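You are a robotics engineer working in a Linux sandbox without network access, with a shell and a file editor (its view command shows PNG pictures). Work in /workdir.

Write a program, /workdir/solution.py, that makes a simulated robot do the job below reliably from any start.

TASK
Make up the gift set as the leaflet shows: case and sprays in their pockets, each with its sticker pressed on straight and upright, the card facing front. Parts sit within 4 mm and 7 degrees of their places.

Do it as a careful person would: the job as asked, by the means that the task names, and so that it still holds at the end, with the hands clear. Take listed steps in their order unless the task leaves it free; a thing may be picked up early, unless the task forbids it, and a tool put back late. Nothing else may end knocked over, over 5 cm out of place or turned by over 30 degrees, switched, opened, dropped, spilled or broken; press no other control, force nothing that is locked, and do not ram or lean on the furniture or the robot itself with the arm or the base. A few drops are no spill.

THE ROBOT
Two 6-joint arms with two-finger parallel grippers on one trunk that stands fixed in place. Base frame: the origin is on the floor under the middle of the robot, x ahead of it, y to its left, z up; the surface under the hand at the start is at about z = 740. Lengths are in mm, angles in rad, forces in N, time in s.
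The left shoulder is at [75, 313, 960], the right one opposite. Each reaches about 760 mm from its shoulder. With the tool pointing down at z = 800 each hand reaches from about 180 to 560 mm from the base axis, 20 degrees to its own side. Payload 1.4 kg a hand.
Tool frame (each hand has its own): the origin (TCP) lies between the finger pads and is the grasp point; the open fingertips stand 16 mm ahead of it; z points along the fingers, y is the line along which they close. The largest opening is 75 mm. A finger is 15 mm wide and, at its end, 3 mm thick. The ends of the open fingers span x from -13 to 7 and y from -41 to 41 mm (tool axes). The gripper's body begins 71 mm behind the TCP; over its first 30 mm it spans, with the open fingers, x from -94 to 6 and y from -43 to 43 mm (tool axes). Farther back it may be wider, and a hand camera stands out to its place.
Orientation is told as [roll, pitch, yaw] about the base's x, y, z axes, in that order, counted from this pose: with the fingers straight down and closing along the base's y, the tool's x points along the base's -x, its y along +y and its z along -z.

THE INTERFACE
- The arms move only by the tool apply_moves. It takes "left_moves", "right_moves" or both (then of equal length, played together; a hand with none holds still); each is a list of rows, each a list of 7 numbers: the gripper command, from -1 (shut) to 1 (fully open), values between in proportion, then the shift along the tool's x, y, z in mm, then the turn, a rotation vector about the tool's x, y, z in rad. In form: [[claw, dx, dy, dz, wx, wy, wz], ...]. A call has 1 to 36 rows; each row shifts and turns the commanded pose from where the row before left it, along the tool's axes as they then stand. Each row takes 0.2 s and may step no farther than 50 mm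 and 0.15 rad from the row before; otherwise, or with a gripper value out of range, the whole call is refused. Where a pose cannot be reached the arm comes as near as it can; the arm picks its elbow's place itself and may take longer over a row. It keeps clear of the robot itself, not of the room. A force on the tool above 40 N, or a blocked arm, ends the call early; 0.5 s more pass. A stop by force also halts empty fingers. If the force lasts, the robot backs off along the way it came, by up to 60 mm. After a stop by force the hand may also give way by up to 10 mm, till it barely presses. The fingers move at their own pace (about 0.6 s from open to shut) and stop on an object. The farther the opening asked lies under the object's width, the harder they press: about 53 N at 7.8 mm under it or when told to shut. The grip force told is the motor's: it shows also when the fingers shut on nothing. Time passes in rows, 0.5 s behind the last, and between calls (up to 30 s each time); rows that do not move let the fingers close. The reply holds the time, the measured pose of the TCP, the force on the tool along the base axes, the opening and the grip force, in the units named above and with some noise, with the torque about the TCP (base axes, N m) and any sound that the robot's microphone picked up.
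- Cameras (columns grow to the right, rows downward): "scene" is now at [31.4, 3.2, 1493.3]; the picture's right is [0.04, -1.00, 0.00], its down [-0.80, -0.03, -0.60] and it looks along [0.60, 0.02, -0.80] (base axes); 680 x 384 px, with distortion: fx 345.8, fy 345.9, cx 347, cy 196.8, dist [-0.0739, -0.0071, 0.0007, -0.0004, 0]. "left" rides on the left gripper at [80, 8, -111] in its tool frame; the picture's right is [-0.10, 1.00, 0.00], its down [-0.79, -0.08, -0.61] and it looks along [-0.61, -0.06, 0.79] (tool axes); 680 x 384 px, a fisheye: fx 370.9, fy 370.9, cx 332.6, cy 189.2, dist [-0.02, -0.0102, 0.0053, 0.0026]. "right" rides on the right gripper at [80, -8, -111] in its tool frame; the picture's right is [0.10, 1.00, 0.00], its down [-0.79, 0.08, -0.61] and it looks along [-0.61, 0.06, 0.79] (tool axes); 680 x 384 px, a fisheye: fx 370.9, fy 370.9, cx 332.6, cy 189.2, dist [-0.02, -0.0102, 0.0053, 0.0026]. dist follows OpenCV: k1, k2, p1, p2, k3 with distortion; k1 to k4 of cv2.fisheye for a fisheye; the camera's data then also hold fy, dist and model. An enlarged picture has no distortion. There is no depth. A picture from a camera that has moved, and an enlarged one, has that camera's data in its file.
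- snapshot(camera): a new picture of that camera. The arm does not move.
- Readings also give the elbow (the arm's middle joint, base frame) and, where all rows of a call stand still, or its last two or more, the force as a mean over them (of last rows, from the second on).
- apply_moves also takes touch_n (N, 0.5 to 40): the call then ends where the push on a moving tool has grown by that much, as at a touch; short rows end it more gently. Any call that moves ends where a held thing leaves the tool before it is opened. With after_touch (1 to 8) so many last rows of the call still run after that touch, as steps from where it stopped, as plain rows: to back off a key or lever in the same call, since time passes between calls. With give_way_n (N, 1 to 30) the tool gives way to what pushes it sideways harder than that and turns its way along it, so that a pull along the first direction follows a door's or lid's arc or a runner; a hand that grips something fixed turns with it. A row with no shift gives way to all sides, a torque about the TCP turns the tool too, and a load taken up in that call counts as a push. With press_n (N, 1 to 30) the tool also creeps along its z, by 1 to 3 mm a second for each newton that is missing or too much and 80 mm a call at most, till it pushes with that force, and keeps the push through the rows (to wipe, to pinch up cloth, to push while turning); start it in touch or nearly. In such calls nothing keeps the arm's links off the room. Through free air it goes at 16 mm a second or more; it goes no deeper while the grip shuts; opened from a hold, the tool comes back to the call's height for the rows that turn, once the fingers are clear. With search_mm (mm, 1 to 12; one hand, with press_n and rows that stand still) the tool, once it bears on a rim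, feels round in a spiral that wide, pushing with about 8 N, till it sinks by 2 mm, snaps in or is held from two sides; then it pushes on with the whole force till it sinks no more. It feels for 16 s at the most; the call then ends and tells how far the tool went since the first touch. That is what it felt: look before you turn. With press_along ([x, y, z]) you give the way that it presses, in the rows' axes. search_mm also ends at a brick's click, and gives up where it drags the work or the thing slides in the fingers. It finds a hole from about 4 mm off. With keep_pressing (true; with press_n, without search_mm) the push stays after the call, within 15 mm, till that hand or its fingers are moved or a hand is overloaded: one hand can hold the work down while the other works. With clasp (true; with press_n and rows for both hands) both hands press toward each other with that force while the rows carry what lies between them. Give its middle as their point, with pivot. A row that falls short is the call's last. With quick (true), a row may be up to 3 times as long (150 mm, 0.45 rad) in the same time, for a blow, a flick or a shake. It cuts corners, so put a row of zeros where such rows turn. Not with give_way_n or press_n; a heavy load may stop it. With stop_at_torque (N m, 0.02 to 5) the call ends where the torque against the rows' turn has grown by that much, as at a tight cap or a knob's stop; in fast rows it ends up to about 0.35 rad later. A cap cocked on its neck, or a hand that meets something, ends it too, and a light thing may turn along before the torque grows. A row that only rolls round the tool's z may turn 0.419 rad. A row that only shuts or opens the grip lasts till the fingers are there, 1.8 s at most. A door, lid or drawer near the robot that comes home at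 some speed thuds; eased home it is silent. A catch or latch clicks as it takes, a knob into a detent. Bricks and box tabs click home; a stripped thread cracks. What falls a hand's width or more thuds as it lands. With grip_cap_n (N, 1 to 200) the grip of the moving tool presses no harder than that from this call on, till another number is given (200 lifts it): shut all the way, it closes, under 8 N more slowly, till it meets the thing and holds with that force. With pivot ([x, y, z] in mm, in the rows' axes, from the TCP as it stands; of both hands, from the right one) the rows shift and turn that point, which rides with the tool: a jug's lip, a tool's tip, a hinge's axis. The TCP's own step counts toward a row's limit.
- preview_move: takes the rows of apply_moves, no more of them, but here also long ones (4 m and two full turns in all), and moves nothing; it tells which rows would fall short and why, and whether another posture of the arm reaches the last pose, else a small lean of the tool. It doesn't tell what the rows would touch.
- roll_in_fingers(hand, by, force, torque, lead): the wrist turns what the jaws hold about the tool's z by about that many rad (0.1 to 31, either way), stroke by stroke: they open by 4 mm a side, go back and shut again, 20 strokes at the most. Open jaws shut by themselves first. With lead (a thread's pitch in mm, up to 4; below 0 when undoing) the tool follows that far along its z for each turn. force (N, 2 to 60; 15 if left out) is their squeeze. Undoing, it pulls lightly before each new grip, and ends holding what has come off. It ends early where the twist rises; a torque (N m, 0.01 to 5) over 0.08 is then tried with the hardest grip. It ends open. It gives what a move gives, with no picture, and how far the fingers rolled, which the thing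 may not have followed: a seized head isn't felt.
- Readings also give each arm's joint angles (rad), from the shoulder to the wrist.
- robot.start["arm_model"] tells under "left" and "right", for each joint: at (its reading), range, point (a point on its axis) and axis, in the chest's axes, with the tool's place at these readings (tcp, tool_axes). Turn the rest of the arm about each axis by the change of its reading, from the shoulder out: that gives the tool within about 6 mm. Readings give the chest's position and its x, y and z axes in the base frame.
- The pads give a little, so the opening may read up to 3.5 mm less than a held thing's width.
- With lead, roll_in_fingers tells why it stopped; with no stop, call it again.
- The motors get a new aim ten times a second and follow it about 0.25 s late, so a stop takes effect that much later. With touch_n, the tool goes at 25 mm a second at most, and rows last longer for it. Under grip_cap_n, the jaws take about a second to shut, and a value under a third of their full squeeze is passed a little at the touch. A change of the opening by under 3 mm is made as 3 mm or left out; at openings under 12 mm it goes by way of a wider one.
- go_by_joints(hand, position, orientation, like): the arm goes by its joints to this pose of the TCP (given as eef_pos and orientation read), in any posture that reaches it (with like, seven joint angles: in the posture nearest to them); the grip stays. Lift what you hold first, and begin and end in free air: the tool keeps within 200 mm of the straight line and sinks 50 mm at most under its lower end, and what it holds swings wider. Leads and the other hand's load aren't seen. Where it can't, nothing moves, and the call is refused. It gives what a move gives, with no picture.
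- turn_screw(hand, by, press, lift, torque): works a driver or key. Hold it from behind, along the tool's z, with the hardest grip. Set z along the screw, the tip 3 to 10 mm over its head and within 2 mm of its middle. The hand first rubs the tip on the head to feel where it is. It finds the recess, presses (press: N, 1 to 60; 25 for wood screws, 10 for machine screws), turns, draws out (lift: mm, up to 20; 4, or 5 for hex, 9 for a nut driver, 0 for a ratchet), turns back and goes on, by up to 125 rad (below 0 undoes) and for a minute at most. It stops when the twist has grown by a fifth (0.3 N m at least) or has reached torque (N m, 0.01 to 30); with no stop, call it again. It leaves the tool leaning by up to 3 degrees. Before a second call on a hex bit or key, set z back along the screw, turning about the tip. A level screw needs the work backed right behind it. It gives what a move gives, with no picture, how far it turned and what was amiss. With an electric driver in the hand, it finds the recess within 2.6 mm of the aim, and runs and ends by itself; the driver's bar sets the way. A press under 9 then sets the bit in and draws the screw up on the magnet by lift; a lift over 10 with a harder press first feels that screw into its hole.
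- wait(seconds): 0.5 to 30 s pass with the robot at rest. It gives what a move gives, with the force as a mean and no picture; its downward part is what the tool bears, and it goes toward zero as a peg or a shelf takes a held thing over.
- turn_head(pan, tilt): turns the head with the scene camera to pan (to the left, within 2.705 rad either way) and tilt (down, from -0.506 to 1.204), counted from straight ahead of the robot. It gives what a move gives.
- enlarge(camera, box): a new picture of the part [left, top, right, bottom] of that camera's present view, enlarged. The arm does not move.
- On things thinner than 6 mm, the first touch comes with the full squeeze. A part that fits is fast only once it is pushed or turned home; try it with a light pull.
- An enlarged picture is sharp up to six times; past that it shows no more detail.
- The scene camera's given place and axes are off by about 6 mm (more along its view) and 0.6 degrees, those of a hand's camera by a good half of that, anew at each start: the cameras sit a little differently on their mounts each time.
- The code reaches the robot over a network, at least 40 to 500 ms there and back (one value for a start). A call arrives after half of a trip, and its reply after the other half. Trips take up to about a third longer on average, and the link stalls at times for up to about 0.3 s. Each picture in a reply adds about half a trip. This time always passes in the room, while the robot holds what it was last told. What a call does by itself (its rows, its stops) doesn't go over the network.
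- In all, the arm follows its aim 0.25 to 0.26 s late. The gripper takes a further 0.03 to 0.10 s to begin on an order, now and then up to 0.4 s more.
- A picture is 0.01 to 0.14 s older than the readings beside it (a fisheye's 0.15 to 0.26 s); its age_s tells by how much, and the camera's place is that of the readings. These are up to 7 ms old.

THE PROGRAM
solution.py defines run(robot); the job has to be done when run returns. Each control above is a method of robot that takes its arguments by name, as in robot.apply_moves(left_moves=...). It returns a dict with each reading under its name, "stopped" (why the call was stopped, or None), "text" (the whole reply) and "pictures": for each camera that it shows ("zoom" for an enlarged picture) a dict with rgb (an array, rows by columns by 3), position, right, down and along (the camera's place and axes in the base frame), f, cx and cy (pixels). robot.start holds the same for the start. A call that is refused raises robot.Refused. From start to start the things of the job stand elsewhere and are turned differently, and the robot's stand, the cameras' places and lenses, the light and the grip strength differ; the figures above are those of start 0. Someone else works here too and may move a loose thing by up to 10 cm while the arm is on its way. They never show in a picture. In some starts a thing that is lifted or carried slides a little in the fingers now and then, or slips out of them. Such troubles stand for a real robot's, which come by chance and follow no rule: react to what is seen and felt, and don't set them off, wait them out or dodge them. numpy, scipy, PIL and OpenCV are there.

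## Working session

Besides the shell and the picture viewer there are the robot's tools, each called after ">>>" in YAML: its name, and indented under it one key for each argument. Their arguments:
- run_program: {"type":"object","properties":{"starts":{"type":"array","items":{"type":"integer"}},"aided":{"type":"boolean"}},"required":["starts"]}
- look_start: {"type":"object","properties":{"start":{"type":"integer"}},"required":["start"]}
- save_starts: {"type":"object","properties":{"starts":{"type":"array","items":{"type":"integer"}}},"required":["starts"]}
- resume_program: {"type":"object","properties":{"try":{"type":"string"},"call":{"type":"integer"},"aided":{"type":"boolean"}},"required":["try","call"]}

Start 0 reads:
time_s: 0.0
left_eef_pos: [238.3, 490.6, 999.7]
left_orientation: [0.012, -0.007, 0.005]
left_ft_force: [-0.2, -0.9, 0.5]
left_ft_torque: [0.03, 0.01, -0.02]
left_finger_gap: 74.9
left_finger_force: 0.1
left_joint angles: [-0.707, 0.07, 0.0, 1.676, 1.384, 1.576, -0.702]
left_elbow: [89.1, 324.9, 1223.0]
right_eef_pos: [284.5, -430.7, 967.2]
right_orientation: [-0.01, 0.002, -0.005]
right_ft_force: [-0.4, 0.9, -0.3]
right_ft_torque: [0.0, -0.03, -0.03]
right_finger_gap: 74.9
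right_finger_force: 0.1
right_joint angles: [-0.449, 0.099, 0.0, 1.773, 1.267, 1.581, -0.443]
right_elbow: [102.0, -320.2, 1222.9]
chest position: [-0.0, 0.1, 959.9]
chest axes: [[1.0, 0.0, 0.0], [0.0, 1.0, 0.0], [0.0, 0.0, 1.0]]
head pan, tilt: [0.04, 0.929]
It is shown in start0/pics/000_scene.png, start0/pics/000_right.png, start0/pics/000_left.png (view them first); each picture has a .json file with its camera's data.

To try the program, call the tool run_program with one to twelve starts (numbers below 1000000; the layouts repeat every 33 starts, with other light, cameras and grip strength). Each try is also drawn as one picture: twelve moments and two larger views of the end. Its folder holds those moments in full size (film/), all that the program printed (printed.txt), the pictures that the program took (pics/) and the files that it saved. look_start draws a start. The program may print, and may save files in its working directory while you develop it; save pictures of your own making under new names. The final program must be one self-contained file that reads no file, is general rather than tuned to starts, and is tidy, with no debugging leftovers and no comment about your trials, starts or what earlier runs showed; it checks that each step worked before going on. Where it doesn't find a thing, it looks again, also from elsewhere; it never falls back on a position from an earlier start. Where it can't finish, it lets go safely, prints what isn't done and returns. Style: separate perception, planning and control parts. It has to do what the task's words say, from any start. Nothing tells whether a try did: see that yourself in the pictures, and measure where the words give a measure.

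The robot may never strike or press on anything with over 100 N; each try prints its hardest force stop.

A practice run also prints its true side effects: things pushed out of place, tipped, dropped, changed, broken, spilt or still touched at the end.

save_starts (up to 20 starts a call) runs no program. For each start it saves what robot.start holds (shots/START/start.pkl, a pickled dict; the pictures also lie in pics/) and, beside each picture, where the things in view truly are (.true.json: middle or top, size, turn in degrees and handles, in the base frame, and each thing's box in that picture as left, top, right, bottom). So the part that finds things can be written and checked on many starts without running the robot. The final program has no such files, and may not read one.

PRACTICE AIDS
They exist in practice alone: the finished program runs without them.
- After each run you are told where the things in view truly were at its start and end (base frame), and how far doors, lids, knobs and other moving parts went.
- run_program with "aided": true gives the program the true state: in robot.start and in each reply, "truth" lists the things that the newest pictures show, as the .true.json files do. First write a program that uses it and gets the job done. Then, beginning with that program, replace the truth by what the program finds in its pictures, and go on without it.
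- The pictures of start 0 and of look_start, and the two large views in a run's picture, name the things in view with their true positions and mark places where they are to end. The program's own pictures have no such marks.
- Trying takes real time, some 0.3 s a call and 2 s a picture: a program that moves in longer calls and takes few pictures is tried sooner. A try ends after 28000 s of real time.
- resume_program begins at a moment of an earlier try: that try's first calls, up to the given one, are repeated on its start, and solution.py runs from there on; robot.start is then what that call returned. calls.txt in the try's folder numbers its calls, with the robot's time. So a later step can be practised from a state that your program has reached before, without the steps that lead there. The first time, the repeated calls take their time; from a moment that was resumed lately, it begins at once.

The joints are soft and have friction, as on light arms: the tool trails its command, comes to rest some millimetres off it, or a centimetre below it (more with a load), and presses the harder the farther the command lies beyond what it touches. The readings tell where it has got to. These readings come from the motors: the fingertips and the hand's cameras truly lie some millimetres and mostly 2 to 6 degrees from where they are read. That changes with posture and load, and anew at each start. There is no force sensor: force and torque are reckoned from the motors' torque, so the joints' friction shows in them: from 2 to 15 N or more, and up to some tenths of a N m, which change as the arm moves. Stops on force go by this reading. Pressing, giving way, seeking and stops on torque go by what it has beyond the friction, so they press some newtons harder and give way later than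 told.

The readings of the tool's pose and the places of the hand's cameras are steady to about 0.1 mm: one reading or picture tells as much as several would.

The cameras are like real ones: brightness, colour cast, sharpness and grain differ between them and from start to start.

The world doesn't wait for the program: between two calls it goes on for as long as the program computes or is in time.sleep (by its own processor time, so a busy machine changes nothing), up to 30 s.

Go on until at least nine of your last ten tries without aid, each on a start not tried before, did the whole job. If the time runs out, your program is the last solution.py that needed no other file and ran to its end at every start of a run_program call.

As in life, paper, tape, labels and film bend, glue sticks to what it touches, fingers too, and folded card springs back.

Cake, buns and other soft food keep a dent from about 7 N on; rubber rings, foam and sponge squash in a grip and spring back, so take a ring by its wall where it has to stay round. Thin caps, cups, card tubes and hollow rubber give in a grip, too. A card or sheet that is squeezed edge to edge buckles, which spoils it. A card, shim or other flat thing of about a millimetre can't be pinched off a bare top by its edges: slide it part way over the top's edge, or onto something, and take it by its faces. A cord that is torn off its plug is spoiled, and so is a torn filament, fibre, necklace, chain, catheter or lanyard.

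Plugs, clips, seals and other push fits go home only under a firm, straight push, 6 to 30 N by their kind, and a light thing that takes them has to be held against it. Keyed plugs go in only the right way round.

```bash
cd /workdir; ls -laR . | head -50; cat start0/pics/*.json; nproc; free -g; python3 -c "import cv2, numpy, scipy; print(cv2.__version__, numpy.__version__, scipy.__version__)"; pip list 2>/dev/null
```

```text
.:
total 16
drwxr-xr-x  4 agent agent 4096 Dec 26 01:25 .
drwxr-xr-x 22 root  root  4096 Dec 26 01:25 ..
drwxr-xr-x  2 agent agent 4096 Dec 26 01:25 pics
drwxr-xr-x  3 agent agent 4096 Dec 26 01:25 start0

./pics:
total 8
drwxr-xr-x 2 agent agent 4096 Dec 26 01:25 .
drwxr-xr-x 4 agent agent 4096 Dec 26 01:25 ..

./start0:
total 12
drwxr-xr-x 3 agent agent 4096 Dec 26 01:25 .
drwxr-xr-x 4 agent agent 4096 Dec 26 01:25 ..
drwxr-xr-x 2 agent agent 4096 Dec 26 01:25 pics

./start0/pics:
total 1016
drwxr-xr-x 2 agent agent   4096 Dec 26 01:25 .
drwxr-xr-x 3 agent agent   4096 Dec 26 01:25 ..
-rw-r--r-- 1 agent agent    270 Jan  1  1970 000_left.json
-rw-r--r-- 1 agent agent 318163 Jan  1  1970 000_left.png
-rw-r--r-- 1 agent agent    273 Jan  1  1970 000_right.json
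-rw-r--r-- 1 agent agent 364468 Jan  1  1970 000_right.png
-rw-r--r-- 1 agent agent    273 Jan  1  1970 000_scene.json
-rw-r--r-- 1 agent agent 335514 Jan  1  1970 000_scene.png
{"position": [157.7, 497.2, 1109.3], "right": [0.0918, 0.9957, 0.0132], "down": [0.784, -0.0804, 0.6155], "along": [0.614, -0.0462, -0.7879], "f": 370.9, "cx": 332.6, "cy": 189.2, "fy": 370.9, "dist": [-0.02, -0.0102, 0.0053, 0.0026], "model": "fisheye", "age_s": 0.245}{"position": [203.9, -436.6, 1078.2], "right": [-0.0928, 0.9956, -0.0111], "down": [0.7886, 0.0803, 0.6096], "along": [0.6078, 0.0478, -0.7927], "f": 370.9, "cx": 332.6, "cy": 189.2, "fy": 370.9, "dist": [-0.02, -0.0102, 0.0053, 0.0026], "model": "fisheye", "age_s": 0.208}{"position": [31.4, 3.2, 1493.3], "right": [0.0407, -0.9992, 0.0], "down": [-0.7998, -0.0325, -0.5994], "along": [0.5989, 0.0244, -0.8004], "f": 345.8, "cx": 347.0, "cy": 196.8, "fy": 345.9, "dist": [-0.0739, -0.0071, 0.0007, -0.0004, 0], "model": "radial", "age_s": 0.025}2
               total        used        free      shared  buff/cache   available
Mem:               3           0           3           0           0           3
Swap:              0           0           0
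4.12.0 2.3.5 1.16.1
```

View /workdir/start0/pics/000_scene.png

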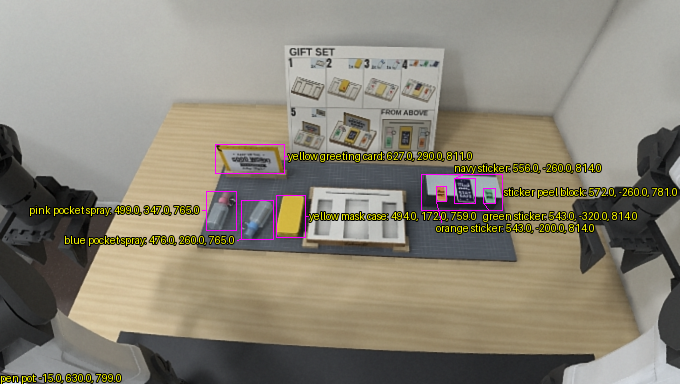

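View /workdir/start0/pics/000_right.png

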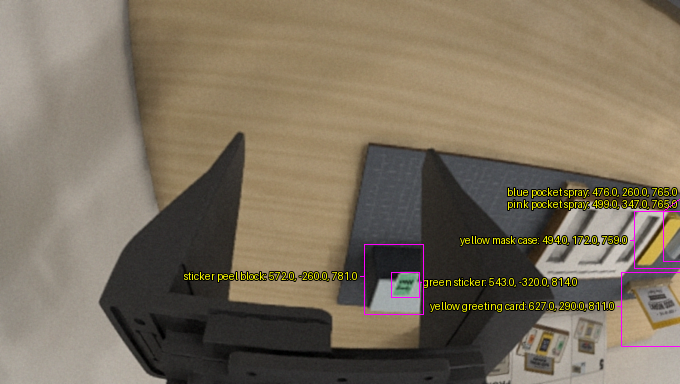

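View /workdir/start0/pics/000_left.png

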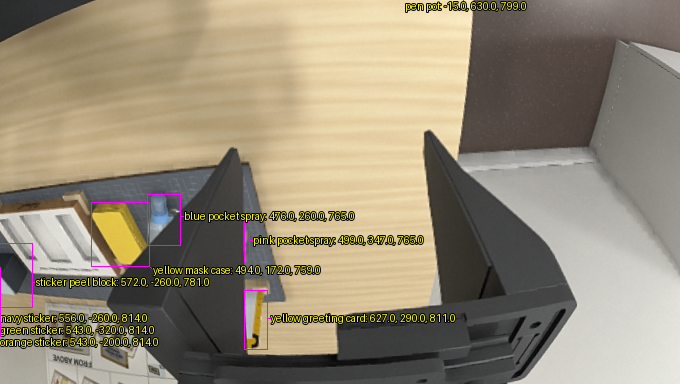

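>>> save_starts:
  starts: [0,1,2,3,4,5,6,7,8,9,10,11,12,13,14,15,16,17,18,19]

```text
shots/0: start.pkl, pics/000_scene.true.json, pics/000_right.true.json, pics/000_left.true.json
shots/1: start.pkl, pics/000_scene.true.json, pics/000_right.true.json, pics/000_left.true.json
shots/2: start.pkl, pics/000_scene.true.json, pics/000_right.true.json, pics/000_left.true.json
shots/3: start.pkl, pics/000_scene.true.json, pics/000_right.true.json, pics/000_left.true.json
shots/4: start.pkl, pics/000_scene.true.json, pics/000_right.true.json, pics/000_left.true.json
shots/5: start.pkl, pics/000_scene.true.json, pics/000_right.true.json, pics/000_left.true.json
shots/6: start.pkl, pics/000_scene.true.json, pics/000_right.true.json, pics/000_left.true.json
shots/7: start.pkl, pics/000_scene.true.json, pics/000_right.true.json, pics/000_left.true.json
shots/8: start.pkl, pics/000_scene.true.json, pics/000_right.true.json, pics/000_left.true.json
shots/9: start.pkl, pics/000_scene.true.json, pics/000_right.true.json, pics/000_left.true.json
shots/10: start.pkl, pics/000_scene.true.json, pics/000_right.true.json, pics/000_left.true.json
shots/11: start.pkl, pics/000_scene.true.json, pics/000_right.true.json, pics/000_left.true.json
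shots/12: start.pkl, pics/000_scene.true.json, pics/000_right.true.json, pics/000_left.true.json
shots/13: start.pkl, pics/000_scene.true.json, pics/000_right.true.json, pics/000_left.true.json
shots/14: start.pkl, pics/000_scene.true.json, pics/000_right.true.json, pics/000_left.true.json
shots/15: start.pkl, pics/000_scene.true.json, pics/000_right.true.json, pics/000_left.true.json
shots/16: start.pkl, pics/000_scene.true.json, pics/000_right.true.json, pics/000_left.true.json
shots/17: start.pkl, pics/000_scene.true.json, pics/000_right.true.json, pics/000_left.true.json
shots/18: start.pkl, pics/000_scene.true.json, pics/000_right.true.json, pics/000_left.true.json
shots/19: start.pkl, pics/000_scene.true.json, pics/000_right.true.json, pics/000_left.true.json
```

```bash
cd /workdir; cat > solution.py <<'E'
import pickle
def run(robot):
    print(robot.start.keys())
    print(robot.start['text'])
    print(robot.start.get('truth'))
    print(robot.start.get('arm_model'))
    for b in ([275,35,455,160],[285,55,370,110],[360,55,445,110],[285,105,370,160],[360,105,445,160],[195,135,315,245],[295,175,420,260],[410,160,515,225]):
        r=robot.enlarge(camera='scene',box=b)
        print(r['text'])
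        print({k:(v if k!='rgb' else v.shape) for k,v in r['pictures']['zoom'].items()})
E
```

```text
(no output)
```

>>> run_program:
  starts: [0]
  aided: true

```text
start 0: the program ran to its end; ended at 1 s after 8 calls; force stops 0; side effects: none; picture: runs/002_start0/film.png
truly, at the start (base frame, mm): yellow mask case middle [494.0, 172.0, 759.0], turned 89.0 degrees; pink pocket spray middle [499.0, 347.0, 765.0], turned -95.0 degrees; blue pocket spray middle [476.0, 260.0, 765.0], turned 73.0 degrees; navy sticker middle [556.0, -260.0, 814.0], turned -90.0 degrees; green sticker middle [543.0, -320.0, 814.0], turned -90.0 degrees; orange sticker middle [543.0, -200.0, 814.0], turned -90.0 degrees; yellow greeting card middle [627.0, 290.0, 811.0], turned -90.0 degrees; pen pot middle [-15.0, 630.0, 799.0], turned 180.0 degrees; sticker peel block middle [572.0, -260.0, 781.0], turned -90.0 degrees
truly, at the end (base frame, mm): yellow mask case middle [494.0, 172.0, 759.0], turned 89.0 degrees; pink pocket spray middle [499.0, 347.0, 765.0], turned -95.0 degrees; blue pocket spray middle [476.0, 260.0, 765.0], turned 73.0 degrees; navy sticker middle [556.0, -260.0, 814.0], turned -90.0 degrees; green sticker middle [543.0, -320.0, 814.0], turned -90.0 degrees; orange sticker middle [543.0, -200.0, 814.0], turned -90.0 degrees; yellow greeting card middle [627.0, 290.0, 811.0], turned -90.0 degrees; pen pot middle [-15.0, 630.0, 799.0], turned 180.0 degrees; sticker peel block middle [572.0, -260.0, 781.0], turned -90.0 degrees
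-1.0, 0.0054, 0.0014], [0.0053, 0.9999, -0.011], [-0.0015, -0.011, -0.9999]]}}
2.97 times; it has an f, cx and cy of its own
{'position': array([  31.4,    3.2, 1493.3]), 'right': array([ 0.0407, -0.9992,  0.    ]), 'down': array([-0.7998, -0.0325, -0.5994]), 'along': array([ 0.5989,  0.0244, -0.8004]), 'f': 1028.3, 'cx': 284.3, 'cy': 494.3, 'age_s': 0.035, 'rgb': (385, 680, 3)}
6.78 times; it has an f, cx and cy of its own
{'position': array([  31.4,    3.2, 1493.3]), 'right': array([ 0.0407, -0.9992,  0.    ]), 'down': array([-0.7998, -0.0325, -0.5994]), 'along': array([ 0.5989,  0.0244, -0.8004]), 'f': 2343.2, 'cx': 474.0, 'cy': 976.3, 'age_s': 0.035, 'rgb': (385, 680, 3)}
6.69 times; it has an f, cx and cy of its own
{'position': array([  31.4,    3.2, 1493.3]), 'right': array([ 0.0407, -0.9992,  0.    ]), 'down': array([-0.7998, -0.0325, -0.5994]), 'along': array([ 0.5989,  0.0244, -0.8004]), 'f': 2315.0, 'cx': -38.8, 'cy': 969.1, 'age_s': 0.034, 'rgb': (385, 680, 3)}
6.91 times; it has an f, cx and cy of its own
{'position': array([  31.4,    3.2, 1493.3]), 'right': array([ 0.0407, -0.9992,  0.    ]), 'down': array([-0.7998, -0.0325, -0.5994]), 'along': array([ 0.5989,  0.0244, -0.8004]), 'f': 2389.0, 'cx': 475.6, 'cy': 639.2, 'age_s': 0.044, 'rgb': (385, 680, 3)}
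6.86 times; it has an f, cx and cy of its own
{'position': array([  31.4,    3.2, 1493.3]), 'right': array([ 0.0407, -0.9992,  0.    ]), 'down': array([-0.7998, -0.0325, -0.5994]), 'along': array([ 0.5989,  0.0244, -0.8004]), 'f': 2372.1, 'cx': -45.3, 'cy': 637.3, 'age_s': 0.044, 'rgb': (385, 680, 3)}
3.44 times; it has an f, cx and cy of its own
{'position': array([  31.4,    3.2, 1493.3]), 'right': array([ 0.0407, -0.9992,  0.    ]), 'down': array([-0.7998, -0.0325, -0.5994]), 'along': array([ 0.5989,  0.0244, -0.8004]), 'f': 1190.2, 'cx': 661.3, 'cy': 216.6, 'age_s': 0.03, 'rgb': (385, 680, 3)}
4.51 times; it has an f, cx and cy of its own
{'position': array([  31.4,    3.2, 1493.3]), 'right': array([ 0.0407, -0.9992,  0.    ]), 'down': array([-0.7998, -0.0325, -0.5994]), 'along': array([ 0.5989,  0.0244, -0.8004]), 'f': 1558.5, 'cx': 291.9, 'cy': 98.5, 'age_s': 0.05, 'rgb': (385, 680, 3)}
5.81 times; it has an f, cx and cy of its own
{'position': array([  31.4,    3.2, 1493.3]), 'right': array([ 0.0407, -0.9992,  0.    ]), 'down': array([-0.7998, -0.0325, -0.5994]), 'along': array([ 0.5989,  0.0244, -0.8004]), 'f': 2007.4, 'cx': -341.1, 'cy': 218.2, 'age_s': 0.05, 'rgb': (385, 680, 3)}
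```

```bash
cd /workdir; find runs shots/0 | head -60; cat runs/002_start0/printed.txt | cut -c1-3000 | head -40; cat shots/0/pics/000_scene.true.json; cat runs/002_start0/calls.txt
```

```text
runs
runs/002_start0
runs/002_start0/film
runs/002_start0/film/01_0s.png
runs/002_start0/film/06_1s.png
runs/002_start0/film/03_0s.png
runs/002_start0/film/08_1s.png
runs/002_start0/film/11_1s.png
runs/002_start0/film/02_0s.png
runs/002_start0/film/00_0s.png
runs/002_start0/film/04_0s.png
runs/002_start0/film/07_1s.png
runs/002_start0/film/10_1s.png
runs/002_start0/film/05_0s.png
runs/002_start0/film/09_1s.png
runs/002_start0/calls.txt
runs/002_start0/solution.py
runs/002_start0/printed.txt
runs/002_start0/pics
runs/002_start0/pics/007_zoom.json
runs/002_start0/pics/004_zoom.png
runs/002_start0/pics/008_zoom.png
runs/002_start0/pics/000_scene.png
runs/002_start0/pics/003_zoom.json
runs/002_start0/pics/005_zoom.png
runs/002_start0/pics/000_left.json
runs/002_start0/pics/000_left.png
runs/002_start0/pics/002_zoom.json
runs/002_start0/pics/000_scene.json
runs/002_start0/pics/007_zoom.png
runs/002_start0/pics/008_zoom.json
runs/002_start0/pics/000_right.png
runs/002_start0/pics/001_zoom.png
runs/002_start0/pics/001_zoom.json
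runs/002_start0/pics/006_zoom.json
runs/002_start0/pics/006_zoom.png
runs/002_start0/pics/004_zoom.json
runs/002_start0/pics/003_zoom.png
runs/002_start0/pics/002_zoom.png
runs/002_start0/pics/005_zoom.json
runs/002_start0/pics/000_right.json
runs/002_start0/film.png
shots/0
shots/0/start.pkl
shots/0/pics
shots/0/pics/000_scene.png
shots/0/pics/000_left.json
shots/0/pics/000_left.png
shots/0/pics/000_scene.json
shots/0/pics/000_scene.true.json
shots/0/pics/000_right.true.json
shots/0/pics/000_right.png
shots/0/pics/000_left.true.json
shots/0/pics/000_right.json
dict_keys(['stopped', 'text', 'time_s', 'left_eef_pos', 'left_orientation', 'left_ft_force', 'left_ft_torque', 'left_finger_gap', 'left_finger_force', 'left_joint angles', 'left_elbow', 'right_eef_pos', 'right_orientation', 'right_ft_force', 'right_ft_torque', 'right_finger_gap', 'right_finger_force', 'right_joint angles', 'right_elbow', 'chest position', 'chest axes', 'head pan, tilt', 'truth', 'pictures', 'arm_model'])
time_s: 0.0
left_eef_pos: [238.3, 490.6, 999.7]
left_orientation: [0.012, -0.007, 0.005]
left_ft_force: [-0.2, -0.9, 0.5]
left_ft_torque: [0.03, 0.01, -0.02]
left_finger_gap: 74.9
left_finger_force: 0.1
left_joint angles: [-0.707, 0.07, 0.0, 1.676, 1.384, 1.576, -0.702]
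left_elbow: [89.1, 324.9, 1223.0]
right_eef_pos: [284.5, -430.7, 967.2]
right_orientation: [-0.01, 0.002, -0.005]
right_ft_force: [-0.4, 0.9, -0.3]
right_ft_torque: [0.0, -0.03, -0.03]
right_finger_gap: 74.9
right_finger_force: 0.1
right_joint angles: [-0.449, 0.099, 0.0, 1.773, 1.267, 1.581, -0.443]
right_elbow: [102.0, -320.2, 1222.9]
chest position: [-0.0, 0.1, 959.9]
chest axes: [[1.0, 0.0, 0.0], [0.0, 1.0, 0.0], [0.0, 0.0, 1.0]]
head pan, tilt: [0.04, 0.929]
[{'name': 'yellow mask case', 'centre': [494.0, 172.0, 759.0], 'size': [56.0, 112.0, 22.0], 'yaw': 89.0, 'tilt': 0, 'foot_top_z': [748.0, 770.0]}, {'name': 'pink pocket spray', 'centre': [499.0, 347.0, 765.0], 'size': [49.0, 102.0, 34.0], 'yaw': -95.0, 'tilt': 0, 'foot_top_z': [748.0, 782.0]}, {'name': 'blue pocket spray', 'centre': [476.0, 260.0, 765.0], 'size': [49.0, 102.0, 34.0], 'yaw': 73.0, 'tilt': 0, 'foot_top_z': [748.0, 782.0]}, {'name': 'navy sticker', 'centre': [556.0, -260.0, 814.0], 'size': [42.0, 72.0, 0.0], 'yaw': -90.0, 'tilt': 0, 'foot_top_z': [814.0, 815.0]}, {'name': 'green sticker', 'centre': [543.0, -320.0, 814.0], 'size': [24.0, 46.0, 0.0], 'yaw': -90.0, 'tilt': 0, 'foot_top_z': [814.0, 815.0]}, {'name': 'orange sticker', 'centre': [543.0, -200.0, 814.0], 'size': [24.0, 46.0, 0.0], 'yaw': -90.0, 'tilt': 0, 'foot_top_z': [814.0, 815.0]}, {'name': 'yellow greeting card', 'centre': [627.0, 290.0, 811.0], 'size': [160.0, 1.0, 122.0], 'yaw': -90.0, 'tilt': 3, 'foot_top_z': [750.0, 872.0]}, {'name': 'pen pot', 'centre': [-15.0, 630.0, 799.0], 'size': [80.0, 80.0, 98.0], 'yaw': 180.0, 'tilt': 0, 'foot_top_z': [750.0, 848.0]}, {'name': 'sticker peel block', 'centre': [572.0, -260.0, 781.0], 'size': [190.0, 66.0, 66.0], 'yaw': -90.0, 'tilt': 0, 'foot_top_z': [748.0, 814.0]}]
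{'left': {'at': [-0.70616, 0.06912, 0.0, 1.67534, 1.38387, 1.57656, -0.7018], 'range': [[-2.58309, 3.01942], [-1.53589, 2.05949], [0.0, 0.0], [0.03491, 3.05433], [-1.53589, 1.53589], [0.03491, 3.10669], [-2.05949, 2.05949]], 'point': [[60.0, 300.0, -40.9], [75.2, 313.0, 0.0], [75.2, 313.0, 0.0], [89.1, 324.8, 263.4], [280.6, 488.1, 280.2], [311.4, 514.4, 206.7], [281.6, 489.2, 170.9]], 'axis': [[0.0, 0.0, -1.0], [-0.6489, 0.7609, 0.0], [0.0, 0.0, 0.0], [-0.6489, 0.7609, 0.0], [-0.6489, 0.7609, 0.0], [0.7608, 0.6489, 0.0133], [-0.0064, -0.013, 0.9999]], 'slides': [False, False, False, False, False, False, False], 'tcp': [238.4, 490.7, 39.6], 'tool_axes': [[-1.0, -0.0044, -0.0064], [-0.0045, 0.9999, 0.013], [0.0064, 0.013, -0.9999]]}, 'right': {'at': [-0.44785, 0.09896, 0.0, 1.77291, 1.26641, 1.58127, -0.44244], 'range': [[-2.58309, 3.01942], [-1.53589, 2.05949], [0.0, 0.0], [0.03491, 3.05433], [-1.53589, 1.53589], [0.03491, 3.10669], [-2.05949, 2.05949]], 'point': [[60.0, -300.0, -40.9], [78.0, -308.6, 0.0], [78.0, -308.6, 0.0], [101.5, -319.9, 262.7], [328.5, -428.9, 247.4], [364.3, -446.2, 173.5], [328.6, -429.5, 138.1]], 'axis': [[0.0, 0.0, 1.0], [0.433, 0.9014, 0.0], [0.0, 0.0, 0.0], [0.433, 0.9014, 0.0], [0.433, 0.9014, 0.0], [-0.9014, 0.433, -0.0034], [-0.0015, -0.011, -0.9999]], 'slides': [False, False, False, False, False, False, False], 'tcp': [284.5, -430.7, 7.2], 'tool_axes': [[-1.0, 0.0054, 0.0014], [0.0053, 0.9999, -0.011], [-0.0015, -0.011, -0.9999]]}}
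2.97 times; it has an f, cx and cy of its own
{'position': array([  31.4,    3.2, 1493.3]), 'right': array([ 0.0407, -0.9992,  0.    ]), 'down': array([-0.7998, -0.0325, -0.5994]), 'along': array([ 0.5989,  0.0244, -0.8004]), 'f': 1028.3, 'cx': 284.3, 'cy': 494.3, 'age_s': 0.035, 'rgb': (385, 680, 3)}
6.78 times; it has an f, cx and cy of its own
{'position': array([  31.4,    3.2, 1493.3]), 'right': array([ 0.0407, -0.9992,  0.    ]), 'down': array([-0.7998, -0.0325, -0.5994]), 'along': array([ 0.5989,  0.0244, -0.8004]), 'f': 2343.2, 'cx': 474.0, 'cy': 976.3, 'age_s': 0.035, 'rgb': (385, 680, 3)}
6.69 times; it has an f, cx and cy of its own
{'position': array([  31.4,    3.2, 1493.3]), 'right': array([ 0.0407, -0.9992,  0.    ]), 'down': array([-0.7998, -0.0325, -0.5994]), 'along': array([ 0.5989,  0.0244, -0.8004]), 'f': 2315.0, 'cx': -38.8, 'cy': 969.1, 'age_s': 0.034, 'rgb': (385, 680, 3)}
6.91 times; it has an f, cx and cy of its own
{'position': array([  31.4,    3.2, 1493.3]), 'right': array([ 0.0407, -0.9992,  0.    ]), 'down': array([-0.7998, -0.0325, -0.5994]), 'along': array([ 0.5989,  0.0244, -0.8004]), 'f': 2389.0, 'cx': 475.6, 'cy': 639.2, 'age_s': 0.044, 'rgb': (385, 680, 3)}
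6.86 times; it has an f, cx and cy of its own
{'position': array([  31.4,    3.2, 1493.3]), 'right': array([ 0.0407, -0.9992,  0.    ]), 'down': array([-0.7998, -0.0325, -0.5994]), 'along': array([ 0.5989,  0.0244, -0.8004]), 'f': 2372.1, 'cx': -45.3, 'cy': 637.3, 'age_s': 0.044, 'rgb': (385, 680, 3)}
3.44 times; it has an f, cx and cy of its own
{'position': array([  31.4,    3.2, 1493.3]), 'right': array([ 0.0407, -0.9992,  0.    ]), 'down': array([-0.7998, -0.0325, -0.5994]), 'along': array([ 0.5989,  0.0244, -0.8004]), 'f': 1190.2, 'cx': 661.3, 'cy': 216.6, 'age_s': 0.03, 'rgb': (385, 680, 3)}
4.51 times; it has an f, cx and cy of its own
{'position': array([  31.4,    3.2, 1493.3]), 'right': array([ 0.0407, -0.9992,  0.    ]), 'down': array([-0.7998, -0.0325, -0.5994]), 'along': array([ 0.5989,  0.0244, -0.8004]), 'f': 1558.5, 'cx': 291.9, 'cy': 98.5, 'age_s': 0.05, 'rgb': (385, 680, 3)}
5.81 times; it has an f, cx and cy of its own
{'position': array([  31.4,    3.2, 1493.3]), 'right': array([ 0.0407, -0.9992,  0.    ]), 'down': array([-0.7998, -0.0325, -0.5994]), 'along': array([ 0.5989,  0.0244, -0.8004]), 'f': 2007.4, 'cx': -341.1, 'cy': 218.2, 'age_s': 0.05, 'rgb': (385, 680, 3)}
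{"time_s": 0.0, "things": [{"name": "yellow mask case", "centre": [494.0, 172.0, 759.0], "size": [56.0, 112.0, 22.0], "yaw": 89.0, "tilt": 0, "foot_top_z": [748.0, 770.0], "box": [276, 195, 305, 237]}, {"name": "pink pocket spray", "centre": [499.0, 347.0, 765.0], "size": [49.0, 102.0, 34.0], "yaw": -95.0, "tilt": 0, "foot_top_z": [748.0, 782.0], "box": [206, 191, 236, 230]}, {"name": "blue pocket spray", "centre": [476.0, 260.0, 765.0], "size": [49.0, 102.0, 34.0], "yaw": 73.0, "tilt": 0, "foot_top_z": [748.0, 782.0], "box": [241, 200, 273, 239]}, {"name": "navy sticker", "centre": [556.0, -260.0, 814.0], "size": [42.0, 72.0, 0.0], "yaw": -90.0, "tilt": 0, "foot_top_z": [814.0, 815.0], "box": [454, 178, 475, 203]}, {"name": "green sticker", "centre": [543.0, -320.0, 814.0], "size": [24.0, 46.0, 0.0], "yaw": -90.0, "tilt": 0, "foot_top_z": [814.0, 815.0], "box": [483, 188, 495, 203]}, {"name": "orange sticker", "centre": [543.0, -200.0, 814.0], "size": [24.0, 46.0, 0.0], "yaw": -90.0, "tilt": 0, "foot_top_z": [814.0, 815.0], "box": [436, 186, 446, 201]}, {"name": "yellow greeting card", "centre": [627.0, 290.0, 811.0], "size": [160.0, 1.0, 122.0], "yaw": -90.0, "tilt": 3, "foot_top_z": [750.0, 872.0], "box": [215, 144, 284, 173]}, {"name": "pen pot", "centre": [-15.0, 630.0, 799.0], "size": [80.0, 80.0, 98.0], "yaw": 180.0, "tilt": 0, "foot_top_z": [750.0, 848.0], "box": [-4, 387, 50, 407]}, {"name": "sticker peel block", "centre": [572.0, -260.0, 781.0], "size": [190.0, 66.0, 66.0], "yaw": -90.0, "tilt": 0, "foot_top_z": [748.0, 814.0], "box": [421, 174, 502, 210]}]}1 0.1 s enlarge
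2 0.2 s enlarge
3 0.3 s enlarge
4 0.4 s enlarge
5 0.5 s enlarge
6 0.6 s enlarge
7 0.8 s enlarge
8 0.9 s enlarge
```

View /workdir/runs/002_start0/film.png

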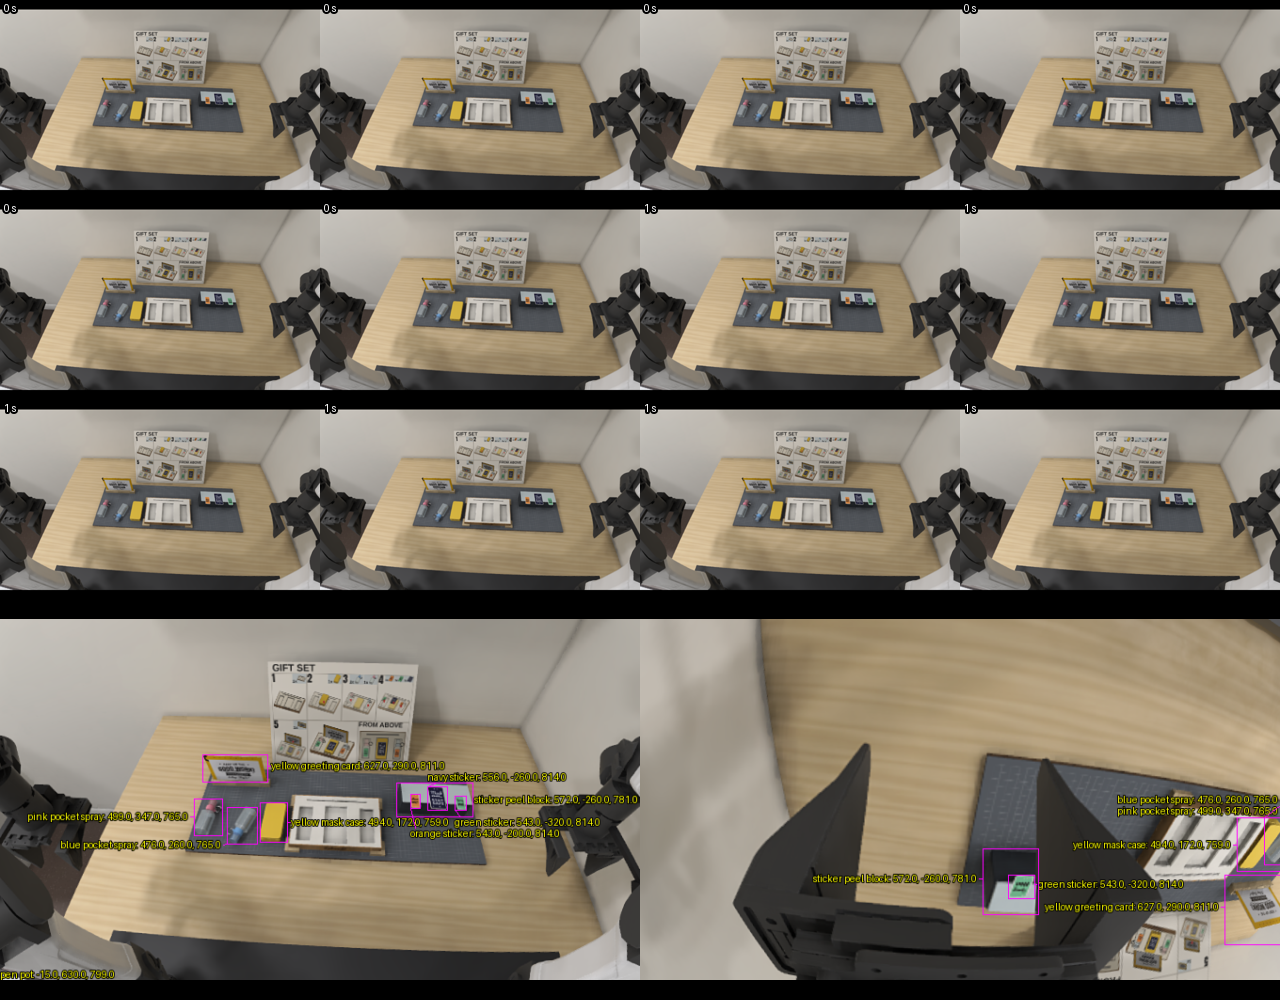

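```bash
cd /workdir; cat > mont.py <<'E'
import sys,cv2,numpy as np
def mont(files,out,cols=2,scale=1.0,label=True):
    ims=[]
    for f in files:
        im=cv2.imread(f) if isinstance(f,str) else f.copy()
        if scale!=1: im=cv2.resize(im,None,fx=scale,fy=scale,interpolation=cv2.INTER_AREA if scale<1 else cv2.INTER_CUBIC)
        if label and isinstance(f,str): cv2.putText(im,'/'.join(f.split('/')[-3:]).replace('/pics',''),(3,12),cv2.FONT_HERSHEY_SIMPLEX,0.42,(0,0,255),1)
        ims.append(im)
    h=max(i.shape[0] for i in ims);w=max(i.shape[1] for i in ims)
    rows=(len(ims)+cols-1)//cols
    M=np.zeros((rows*h,cols*w,3),np.uint8)
    for k,i in enumerate(ims):
        M[k//cols*h:k//cols*h+i.shape[0],k%cols*w:k%cols*w+i.shape[1]]=i
    cv2.imwrite(out,M)
if __name__=='__main__':
    mont(sys.argv[4:],sys.argv[1],int(sys.argv[2]),float(sys.argv[3]))
E
python3 mont.py pics/a.png 2 1 runs/002_start0/pics/00[2-5]_zoom.png; python3 mont.py pics/b.png 2 1 runs/002_start0/pics/00[1678]_zoom.png
```

```text
(no output)
```

View /workdir/pics/a.png

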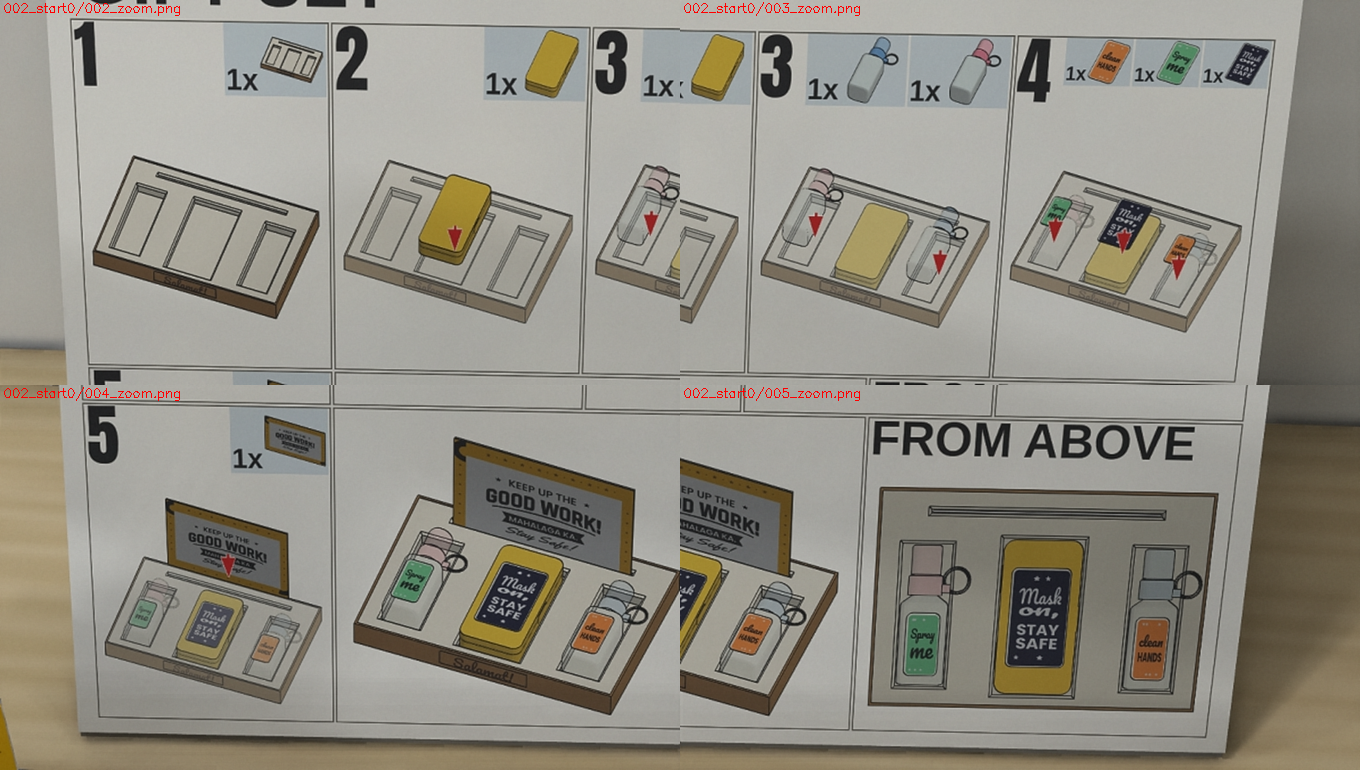

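View /workdir/pics/b.png

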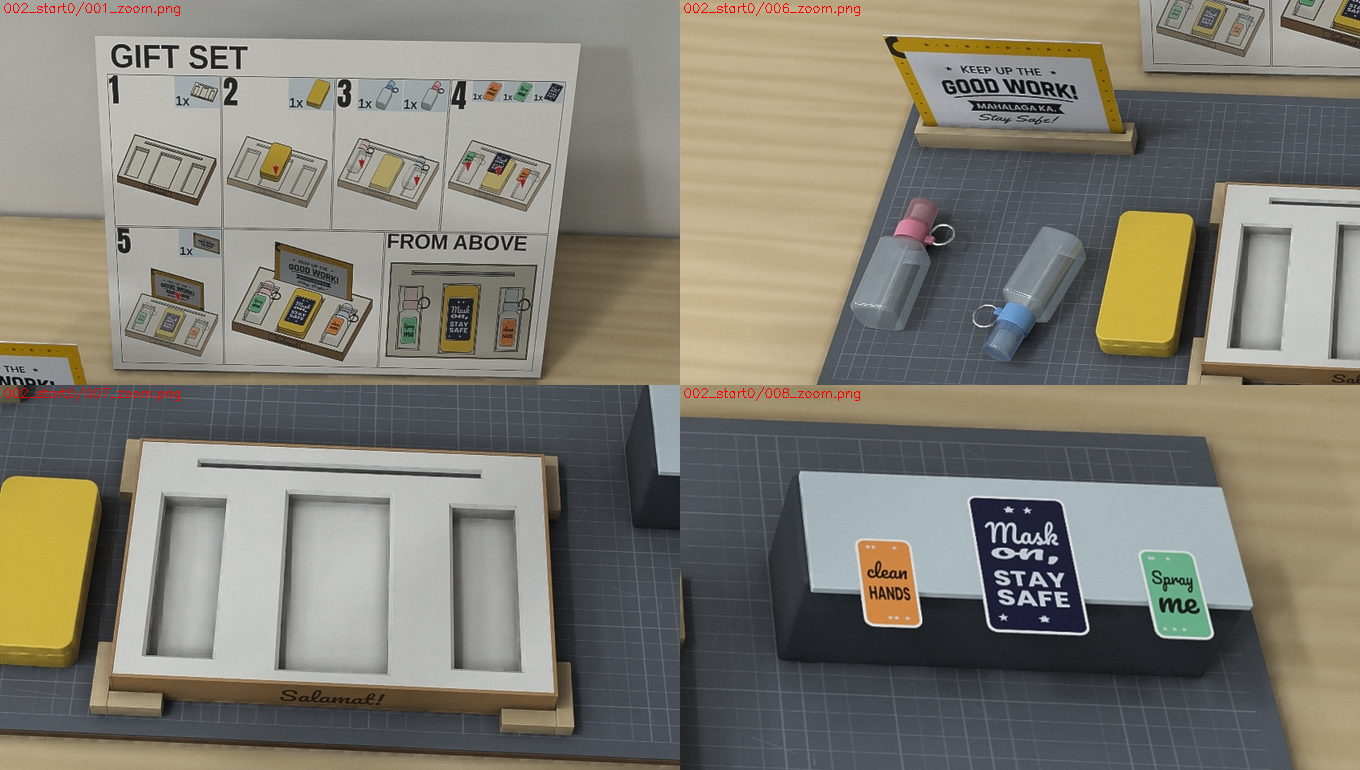

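```bash
cd /workdir; python3 - <<'E'
import cv2,json,glob
from mont import mont
ims=[cv2.resize(cv2.imread(f'shots/{i}/pics/000_scene.png')[10:300,120:580],None,fx=1,fy=1) for i in range(20)]
mont(ims[:12],'pics/a.png',3)
mont(ims[12:],'pics/b.png',3)
import pickle
for i in range(20):
    s=pickle.load(open(f'shots/{i}/start.pkl','rb'))
    t=json.load(open(f'shots/{i}/pics/000_scene.true.json'))['things']
    print(i,s['pictures']['scene']['position'],s['head pan, tilt'],s['chest position'],s['left_eef_pos'],s['right_eef_pos'])
    print('   ',' | '.join(f"{x['name']} {[int(v) for v in x['centre']]} {int(x['yaw'])}" for x in t))
E
```

```text
0 [  31.4    3.2 1493.3] [0.04, 0.929] [-0.0, 0.1, 959.9] [238.3, 490.6, 999.7] [284.5, -430.7, 967.2]
    yellow mask case [494, 172, 759] 89 | pink pocket spray [499, 347, 765] -95 | blue pocket spray [476, 260, 765] 73 | navy sticker [556, -260, 814] -90 | green sticker [543, -320, 814] -90 | orange sticker [543, -200, 814] -90 | yellow greeting card [627, 290, 811] -90 | pen pot [-15, 630, 799] 180 | sticker peel block [572, -260, 781] -90
1 [  21.3   13.6 1483.6] [0.201, 1.059] [-0.1, 0.4, 960.0] [348.0, 189.3, 969.7] [273.2, -449.1, 967.7]
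    yellow mask case [490, 142, 759] -88 | pink pocket spray [480, 334, 765] 9 | blue pocket spray [496, 219, 765] -86 | navy sticker [556, -310, 814] -90 | green sticker [543, -370, 814] -90 | orange sticker [543, -250, 814] -90 | yellow greeting card [628, 240, 811] -90 | gift box [500, -45, 760] -90 | sticker peel block [572, -310, 781] -90 | gift set board [545, -45, 753] -90
2 [  31.3   12.4 1494.2] [0.161, 0.915] [-0.1, -0.1, 960.1] [217.0, 511.5, 1028.5] [295.6, -406.1, 969.7]
    yellow mask case [490, 242, 759] -88 | pink pocket spray [517, 426, 765] -17 | blue pocket spray [496, 319, 765] -86 | navy sticker [556, -210, 814] -90 | green sticker [543, -270, 814] -90 | orange sticker [543, -150, 814] -90 | yellow greeting card [628, 340, 811] -90 | pen pot [-15, 680, 799] 180 | sticker peel block [572, -210, 781] -90
3 [  28.7   -3.5 1490. ] [-0.047, 0.97] [0.1, 0.0, 959.9] [312.0, 243.6, 1031.0] [284.5, -426.1, 989.3]
    yellow mask case [490, 192, 759] -88 | pink pocket spray [499, 347, 765] -95 | blue pocket spray [496, 269, 765] -86 | navy sticker [556, -260, 814] -90 | green sticker [543, -320, 814] -90 | orange sticker [543, -200, 814] -90 | yellow greeting card [628, 290, 811] -90 | sticker peel block [572, -260, 781] -90 | gift box [500, 5, 760] -90 | gift set board [545, 5, 753] -90
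4 [  33.   -11.9 1496.5] [-0.15, 0.888] [0.1, -0.1, 959.9] [233.2, 495.4, 968.0] [285.3, -426.1, 966.2]
    yellow mask case [490, 192, 759] -88 | pink pocket spray [499, 347, 765] -95 | blue pocket spray [496, 269, 765] -86 | navy sticker [556, -260, 814] -90 | green sticker [543, -320, 814] -90 | orange sticker [543, -200, 814] -90 | yellow greeting card [628, 290, 811] -90 | pen pot [-15, 630, 799] 180 | sticker peel block [572, -260, 781] -90
5 [  19.7   11.5 1481.8] [0.173, 1.087] [-0.0, 0.1, 960.1] [253.2, 478.9, 967.9] [272.1, -447.8, 968.5]
    yellow mask case [490, 142, 759] -88 | pink pocket spray [503, 337, 765] 28 | blue pocket spray [496, 219, 765] -86 | navy sticker [556, -310, 814] -90 | green sticker [543, -370, 814] -90 | orange sticker [543, -250, 814] -90 | yellow greeting card [628, 240, 811] -90 | pen pot [-15, 580, 799] 180 | sticker peel block [572, -310, 781] -90
6 [  35.2   10.  1499.2] [0.122, 0.853] [-0.1, -0.0, 960.0] [340.8, 197.0, 972.1] [272.2, -446.3, 966.2]
    yellow mask case [490, 142, 759] -88 | pink pocket spray [499, 297, 765] -95 | blue pocket spray [496, 219, 765] -86 | navy sticker [556, -310, 814] -90 | green sticker [543, -370, 814] -90 | orange sticker [543, -250, 814] -90 | yellow greeting card [627, 240, 811] -90 | gift box [500, -45, 760] -90 | sticker peel block [572, -310, 781] -90 | gift set board [545, -45, 753] -90
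7 [  40.4    2.1 1506.5] [0.024, 0.766] [0.1, 0.1, 960.0] [233.0, 495.6, 969.5] [284.7, -426.6, 967.1]
    yellow mask case [490, 192, 759] -88 | pink pocket spray [499, 347, 765] -95 | blue pocket spray [496, 269, 765] -86 | navy sticker [556, -260, 814] -90 | green sticker [543, -320, 814] -90 | orange sticker [543, -200, 814] -90 | yellow greeting card [628, 290, 811] -90 | pen pot [-15, 630, 799] 180 | sticker peel block [572, -260, 781] -90
8 [3.0100e+01 8.0000e-01 1.4915e+03] [0.01, 0.951] [-0.1, -0.0, 960.1] [328.9, 218.7, 1002.8] [287.8, -429.0, 968.5]
    yellow mask case [490, 192, 759] -88 | pink pocket spray [499, 347, 765] -95 | blue pocket spray [496, 269, 765] -86 | navy sticker [556, -260, 814] -90 | green sticker [543, -320, 814] -90 | orange sticker [543, -200, 814] -90 | yellow greeting card [627, 290, 811] -90 | gift box [500, 5, 760] -90 | sticker peel block [572, -260, 781] -90 | gift set board [545, 5, 753] -90
9 [  31.6    7.1 1493.8] [0.093, 0.922] [-0.1, -0.1, 960.0] [234.6, 494.3, 1025.3] [284.1, -426.2, 986.6]
    yellow mask case [490, 192, 759] -88 | pink pocket spray [499, 347, 765] -95 | blue pocket spray [496, 269, 765] -86 | navy sticker [556, -260, 814] -90 | green sticker [543, -320, 814] -90 | orange sticker [543, -200, 814] -90 | yellow greeting card [628, 290, 811] -90 | pen pot [-15, 630, 799] 180 | sticker peel block [572, -260, 781] -90
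10 [  26.4   13.5 1488.8] [0.185, 0.988] [0.1, -0.1, 960.0] [212.9, 510.5, 969.5] [296.7, -406.7, 968.0]
    yellow mask case [490, 242, 759] -88 | pink pocket spray [470, 401, 765] 97 | blue pocket spray [496, 319, 765] -86 | navy sticker [556, -210, 814] -90 | green sticker [543, -270, 814] -90 | orange sticker [543, -150, 814] -90 | yellow greeting card [628, 340, 811] -90 | pen pot [-15, 680, 799] 180 | sticker peel block [572, -210, 781] -90
11 [  36.1   21.2 1503.7] [0.253, 0.799] [0.2, -0.0, 959.9] [235.3, 497.6, 1002.9] [285.8, -425.4, 968.5]
    yellow mask case [490, 192, 759] -88 | pink pocket spray [499, 347, 765] -95 | blue pocket spray [496, 269, 765] -86 | navy sticker [556, -260, 814] -90 | green sticker [543, -320, 814] -90 | orange sticker [543, -200, 814] -90 | yellow greeting card [628, 290, 811] -90 | pen pot [-15, 630, 799] 180 | sticker peel block [572, -260, 781] -90
12 [  18.2   17.9 1481.7] [0.271, 1.089] [-0.0, -0.1, 959.9] [232.4, 492.3, 1024.8] [287.4, -428.0, 967.2]
    yellow mask case [490, 192, 759] -88 | pink pocket spray [499, 347, 765] -95 | blue pocket spray [496, 269, 765] -86 | navy sticker [556, -260, 814] -90 | green sticker [543, -320, 814] -90 | orange sticker [543, -200, 814] -90 | yellow greeting card [627, 290, 811] -90 | pen pot [-15, 630, 799] 180 | sticker peel block [572, -260, 781] -90
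13 [  33.1    1.6 1495.4] [0.019, 0.901] [-0.0, -0.0, 959.9] [231.7, 495.6, 969.3] [284.7, -426.4, 965.7]
    yellow mask case [490, 192, 759] -88 | pink pocket spray [499, 347, 765] -95 | blue pocket spray [496, 269, 765] -86 | navy sticker [556, -260, 814] -90 | green sticker [543, -320, 814] -90 | orange sticker [543, -200, 814] -90 | yellow greeting card [628, 290, 811] -90 | pen pot [-15, 630, 799] 180 | sticker peel block [572, -260, 781] -90
14 [  36.9   29.5 1509.5] [0.342, 0.733] [0.1, -0.1, 959.9] [213.2, 509.4, 1019.6] [296.2, -406.9, 967.1]
    yellow mask case [490, 242, 759] -88 | pink pocket spray [514, 420, 765] 20 | blue pocket spray [496, 319, 765] -86 | navy sticker [556, -210, 814] -90 | green sticker [543, -270, 814] -90 | orange sticker [543, -150, 814] -90 | yellow greeting card [628, 340, 811] -90 | pen pot [-15, 680, 799] 180 | sticker peel block [572, -210, 781] -90
15 [  31.6    8.9 1494. ] [0.115, 0.918] [0.0, 0.1, 960.0] [235.7, 497.1, 970.1] [283.8, -426.0, 967.1]
    yellow mask case [490, 192, 759] -88 | pink pocket spray [499, 347, 765] -95 | blue pocket spray [496, 269, 765] -86 | navy sticker [556, -260, 814] -90 | green sticker [543, -320, 814] -90 | orange sticker [543, -200, 814] -90 | yellow greeting card [628, 290, 811] -90 | pen pot [-15, 630, 799] 180 | sticker peel block [572, -260, 781] -90 | marker pen [-70, 760, 759] -172
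16 [  34.2  -21.1 1501. ] [-0.257, 0.833] [-0.1, 0.1, 959.9] [252.2, 479.1, 1029.4] [274.4, -448.4, 1017.2]
    yellow mask case [490, 142, 759] -88 | pink pocket spray [499, 297, 765] -95 | blue pocket spray [496, 219, 765] -86 | navy sticker [556, -310, 814] -90 | green sticker [543, -370, 814] -90 | orange sticker [543, -250, 814] -90 | yellow greeting card [628, 240, 811] -90 | pen pot [-15, 580, 799] 180 | sticker peel block [572, -310, 781] -90
17 [  29.7   -2.6 1491.1] [-0.035, 0.956] [0.2, 0.1, 960.0] [338.6, 259.3, 969.5] [286.0, -427.5, 996.8]
    yellow mask case [490, 192, 759] -88 | pink pocket spray [499, 347, 765] -95 | blue pocket spray [496, 269, 765] -86 | navy sticker [556, -260, 814] -90 | green sticker [543, -320, 814] -90 | orange sticker [543, -200, 814] -90 | yellow greeting card [628, 290, 811] -90 | gift box [500, 5, 760] -90 | gift set board [545, 5, 753] -90 | sticker peel block [572, -260, 781] -90
18 [  34.4    3.7 1497.2] [0.047, 0.878] [-0.1, -0.0, 960.2] [234.9, 498.4, 968.3] [285.5, -426.7, 1005.8]
    yellow mask case [490, 192, 759] -88 | pink pocket spray [515, 381, 765] 15 | blue pocket spray [496, 269, 765] -86 | navy sticker [556, -260, 814] -90 | green sticker [543, -320, 814] -90 | orange sticker [543, -200, 814] -90 | yellow greeting card [628, 290, 811] -90 | pen pot [-15, 630, 799] 180 | sticker peel block [572, -260, 781] -90
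19 [  35.    14.2 1499.8] [0.173, 0.846] [0.1, -0.0, 959.9] [216.3, 510.3, 968.7] [298.7, -407.9, 999.2]
    yellow mask case [490, 242, 759] -88 | pink pocket spray [506, 426, 765] 33 | blue pocket spray [496, 319, 765] -86 | navy sticker [556, -210, 814] -90 | green sticker [543, -270, 814] -90 | orange sticker [543, -150, 814] -90 | yellow greeting card [628, 340, 811] -90 | pen pot [-15, 680, 799] 180 | sticker peel block [572, -210, 781] -90
```

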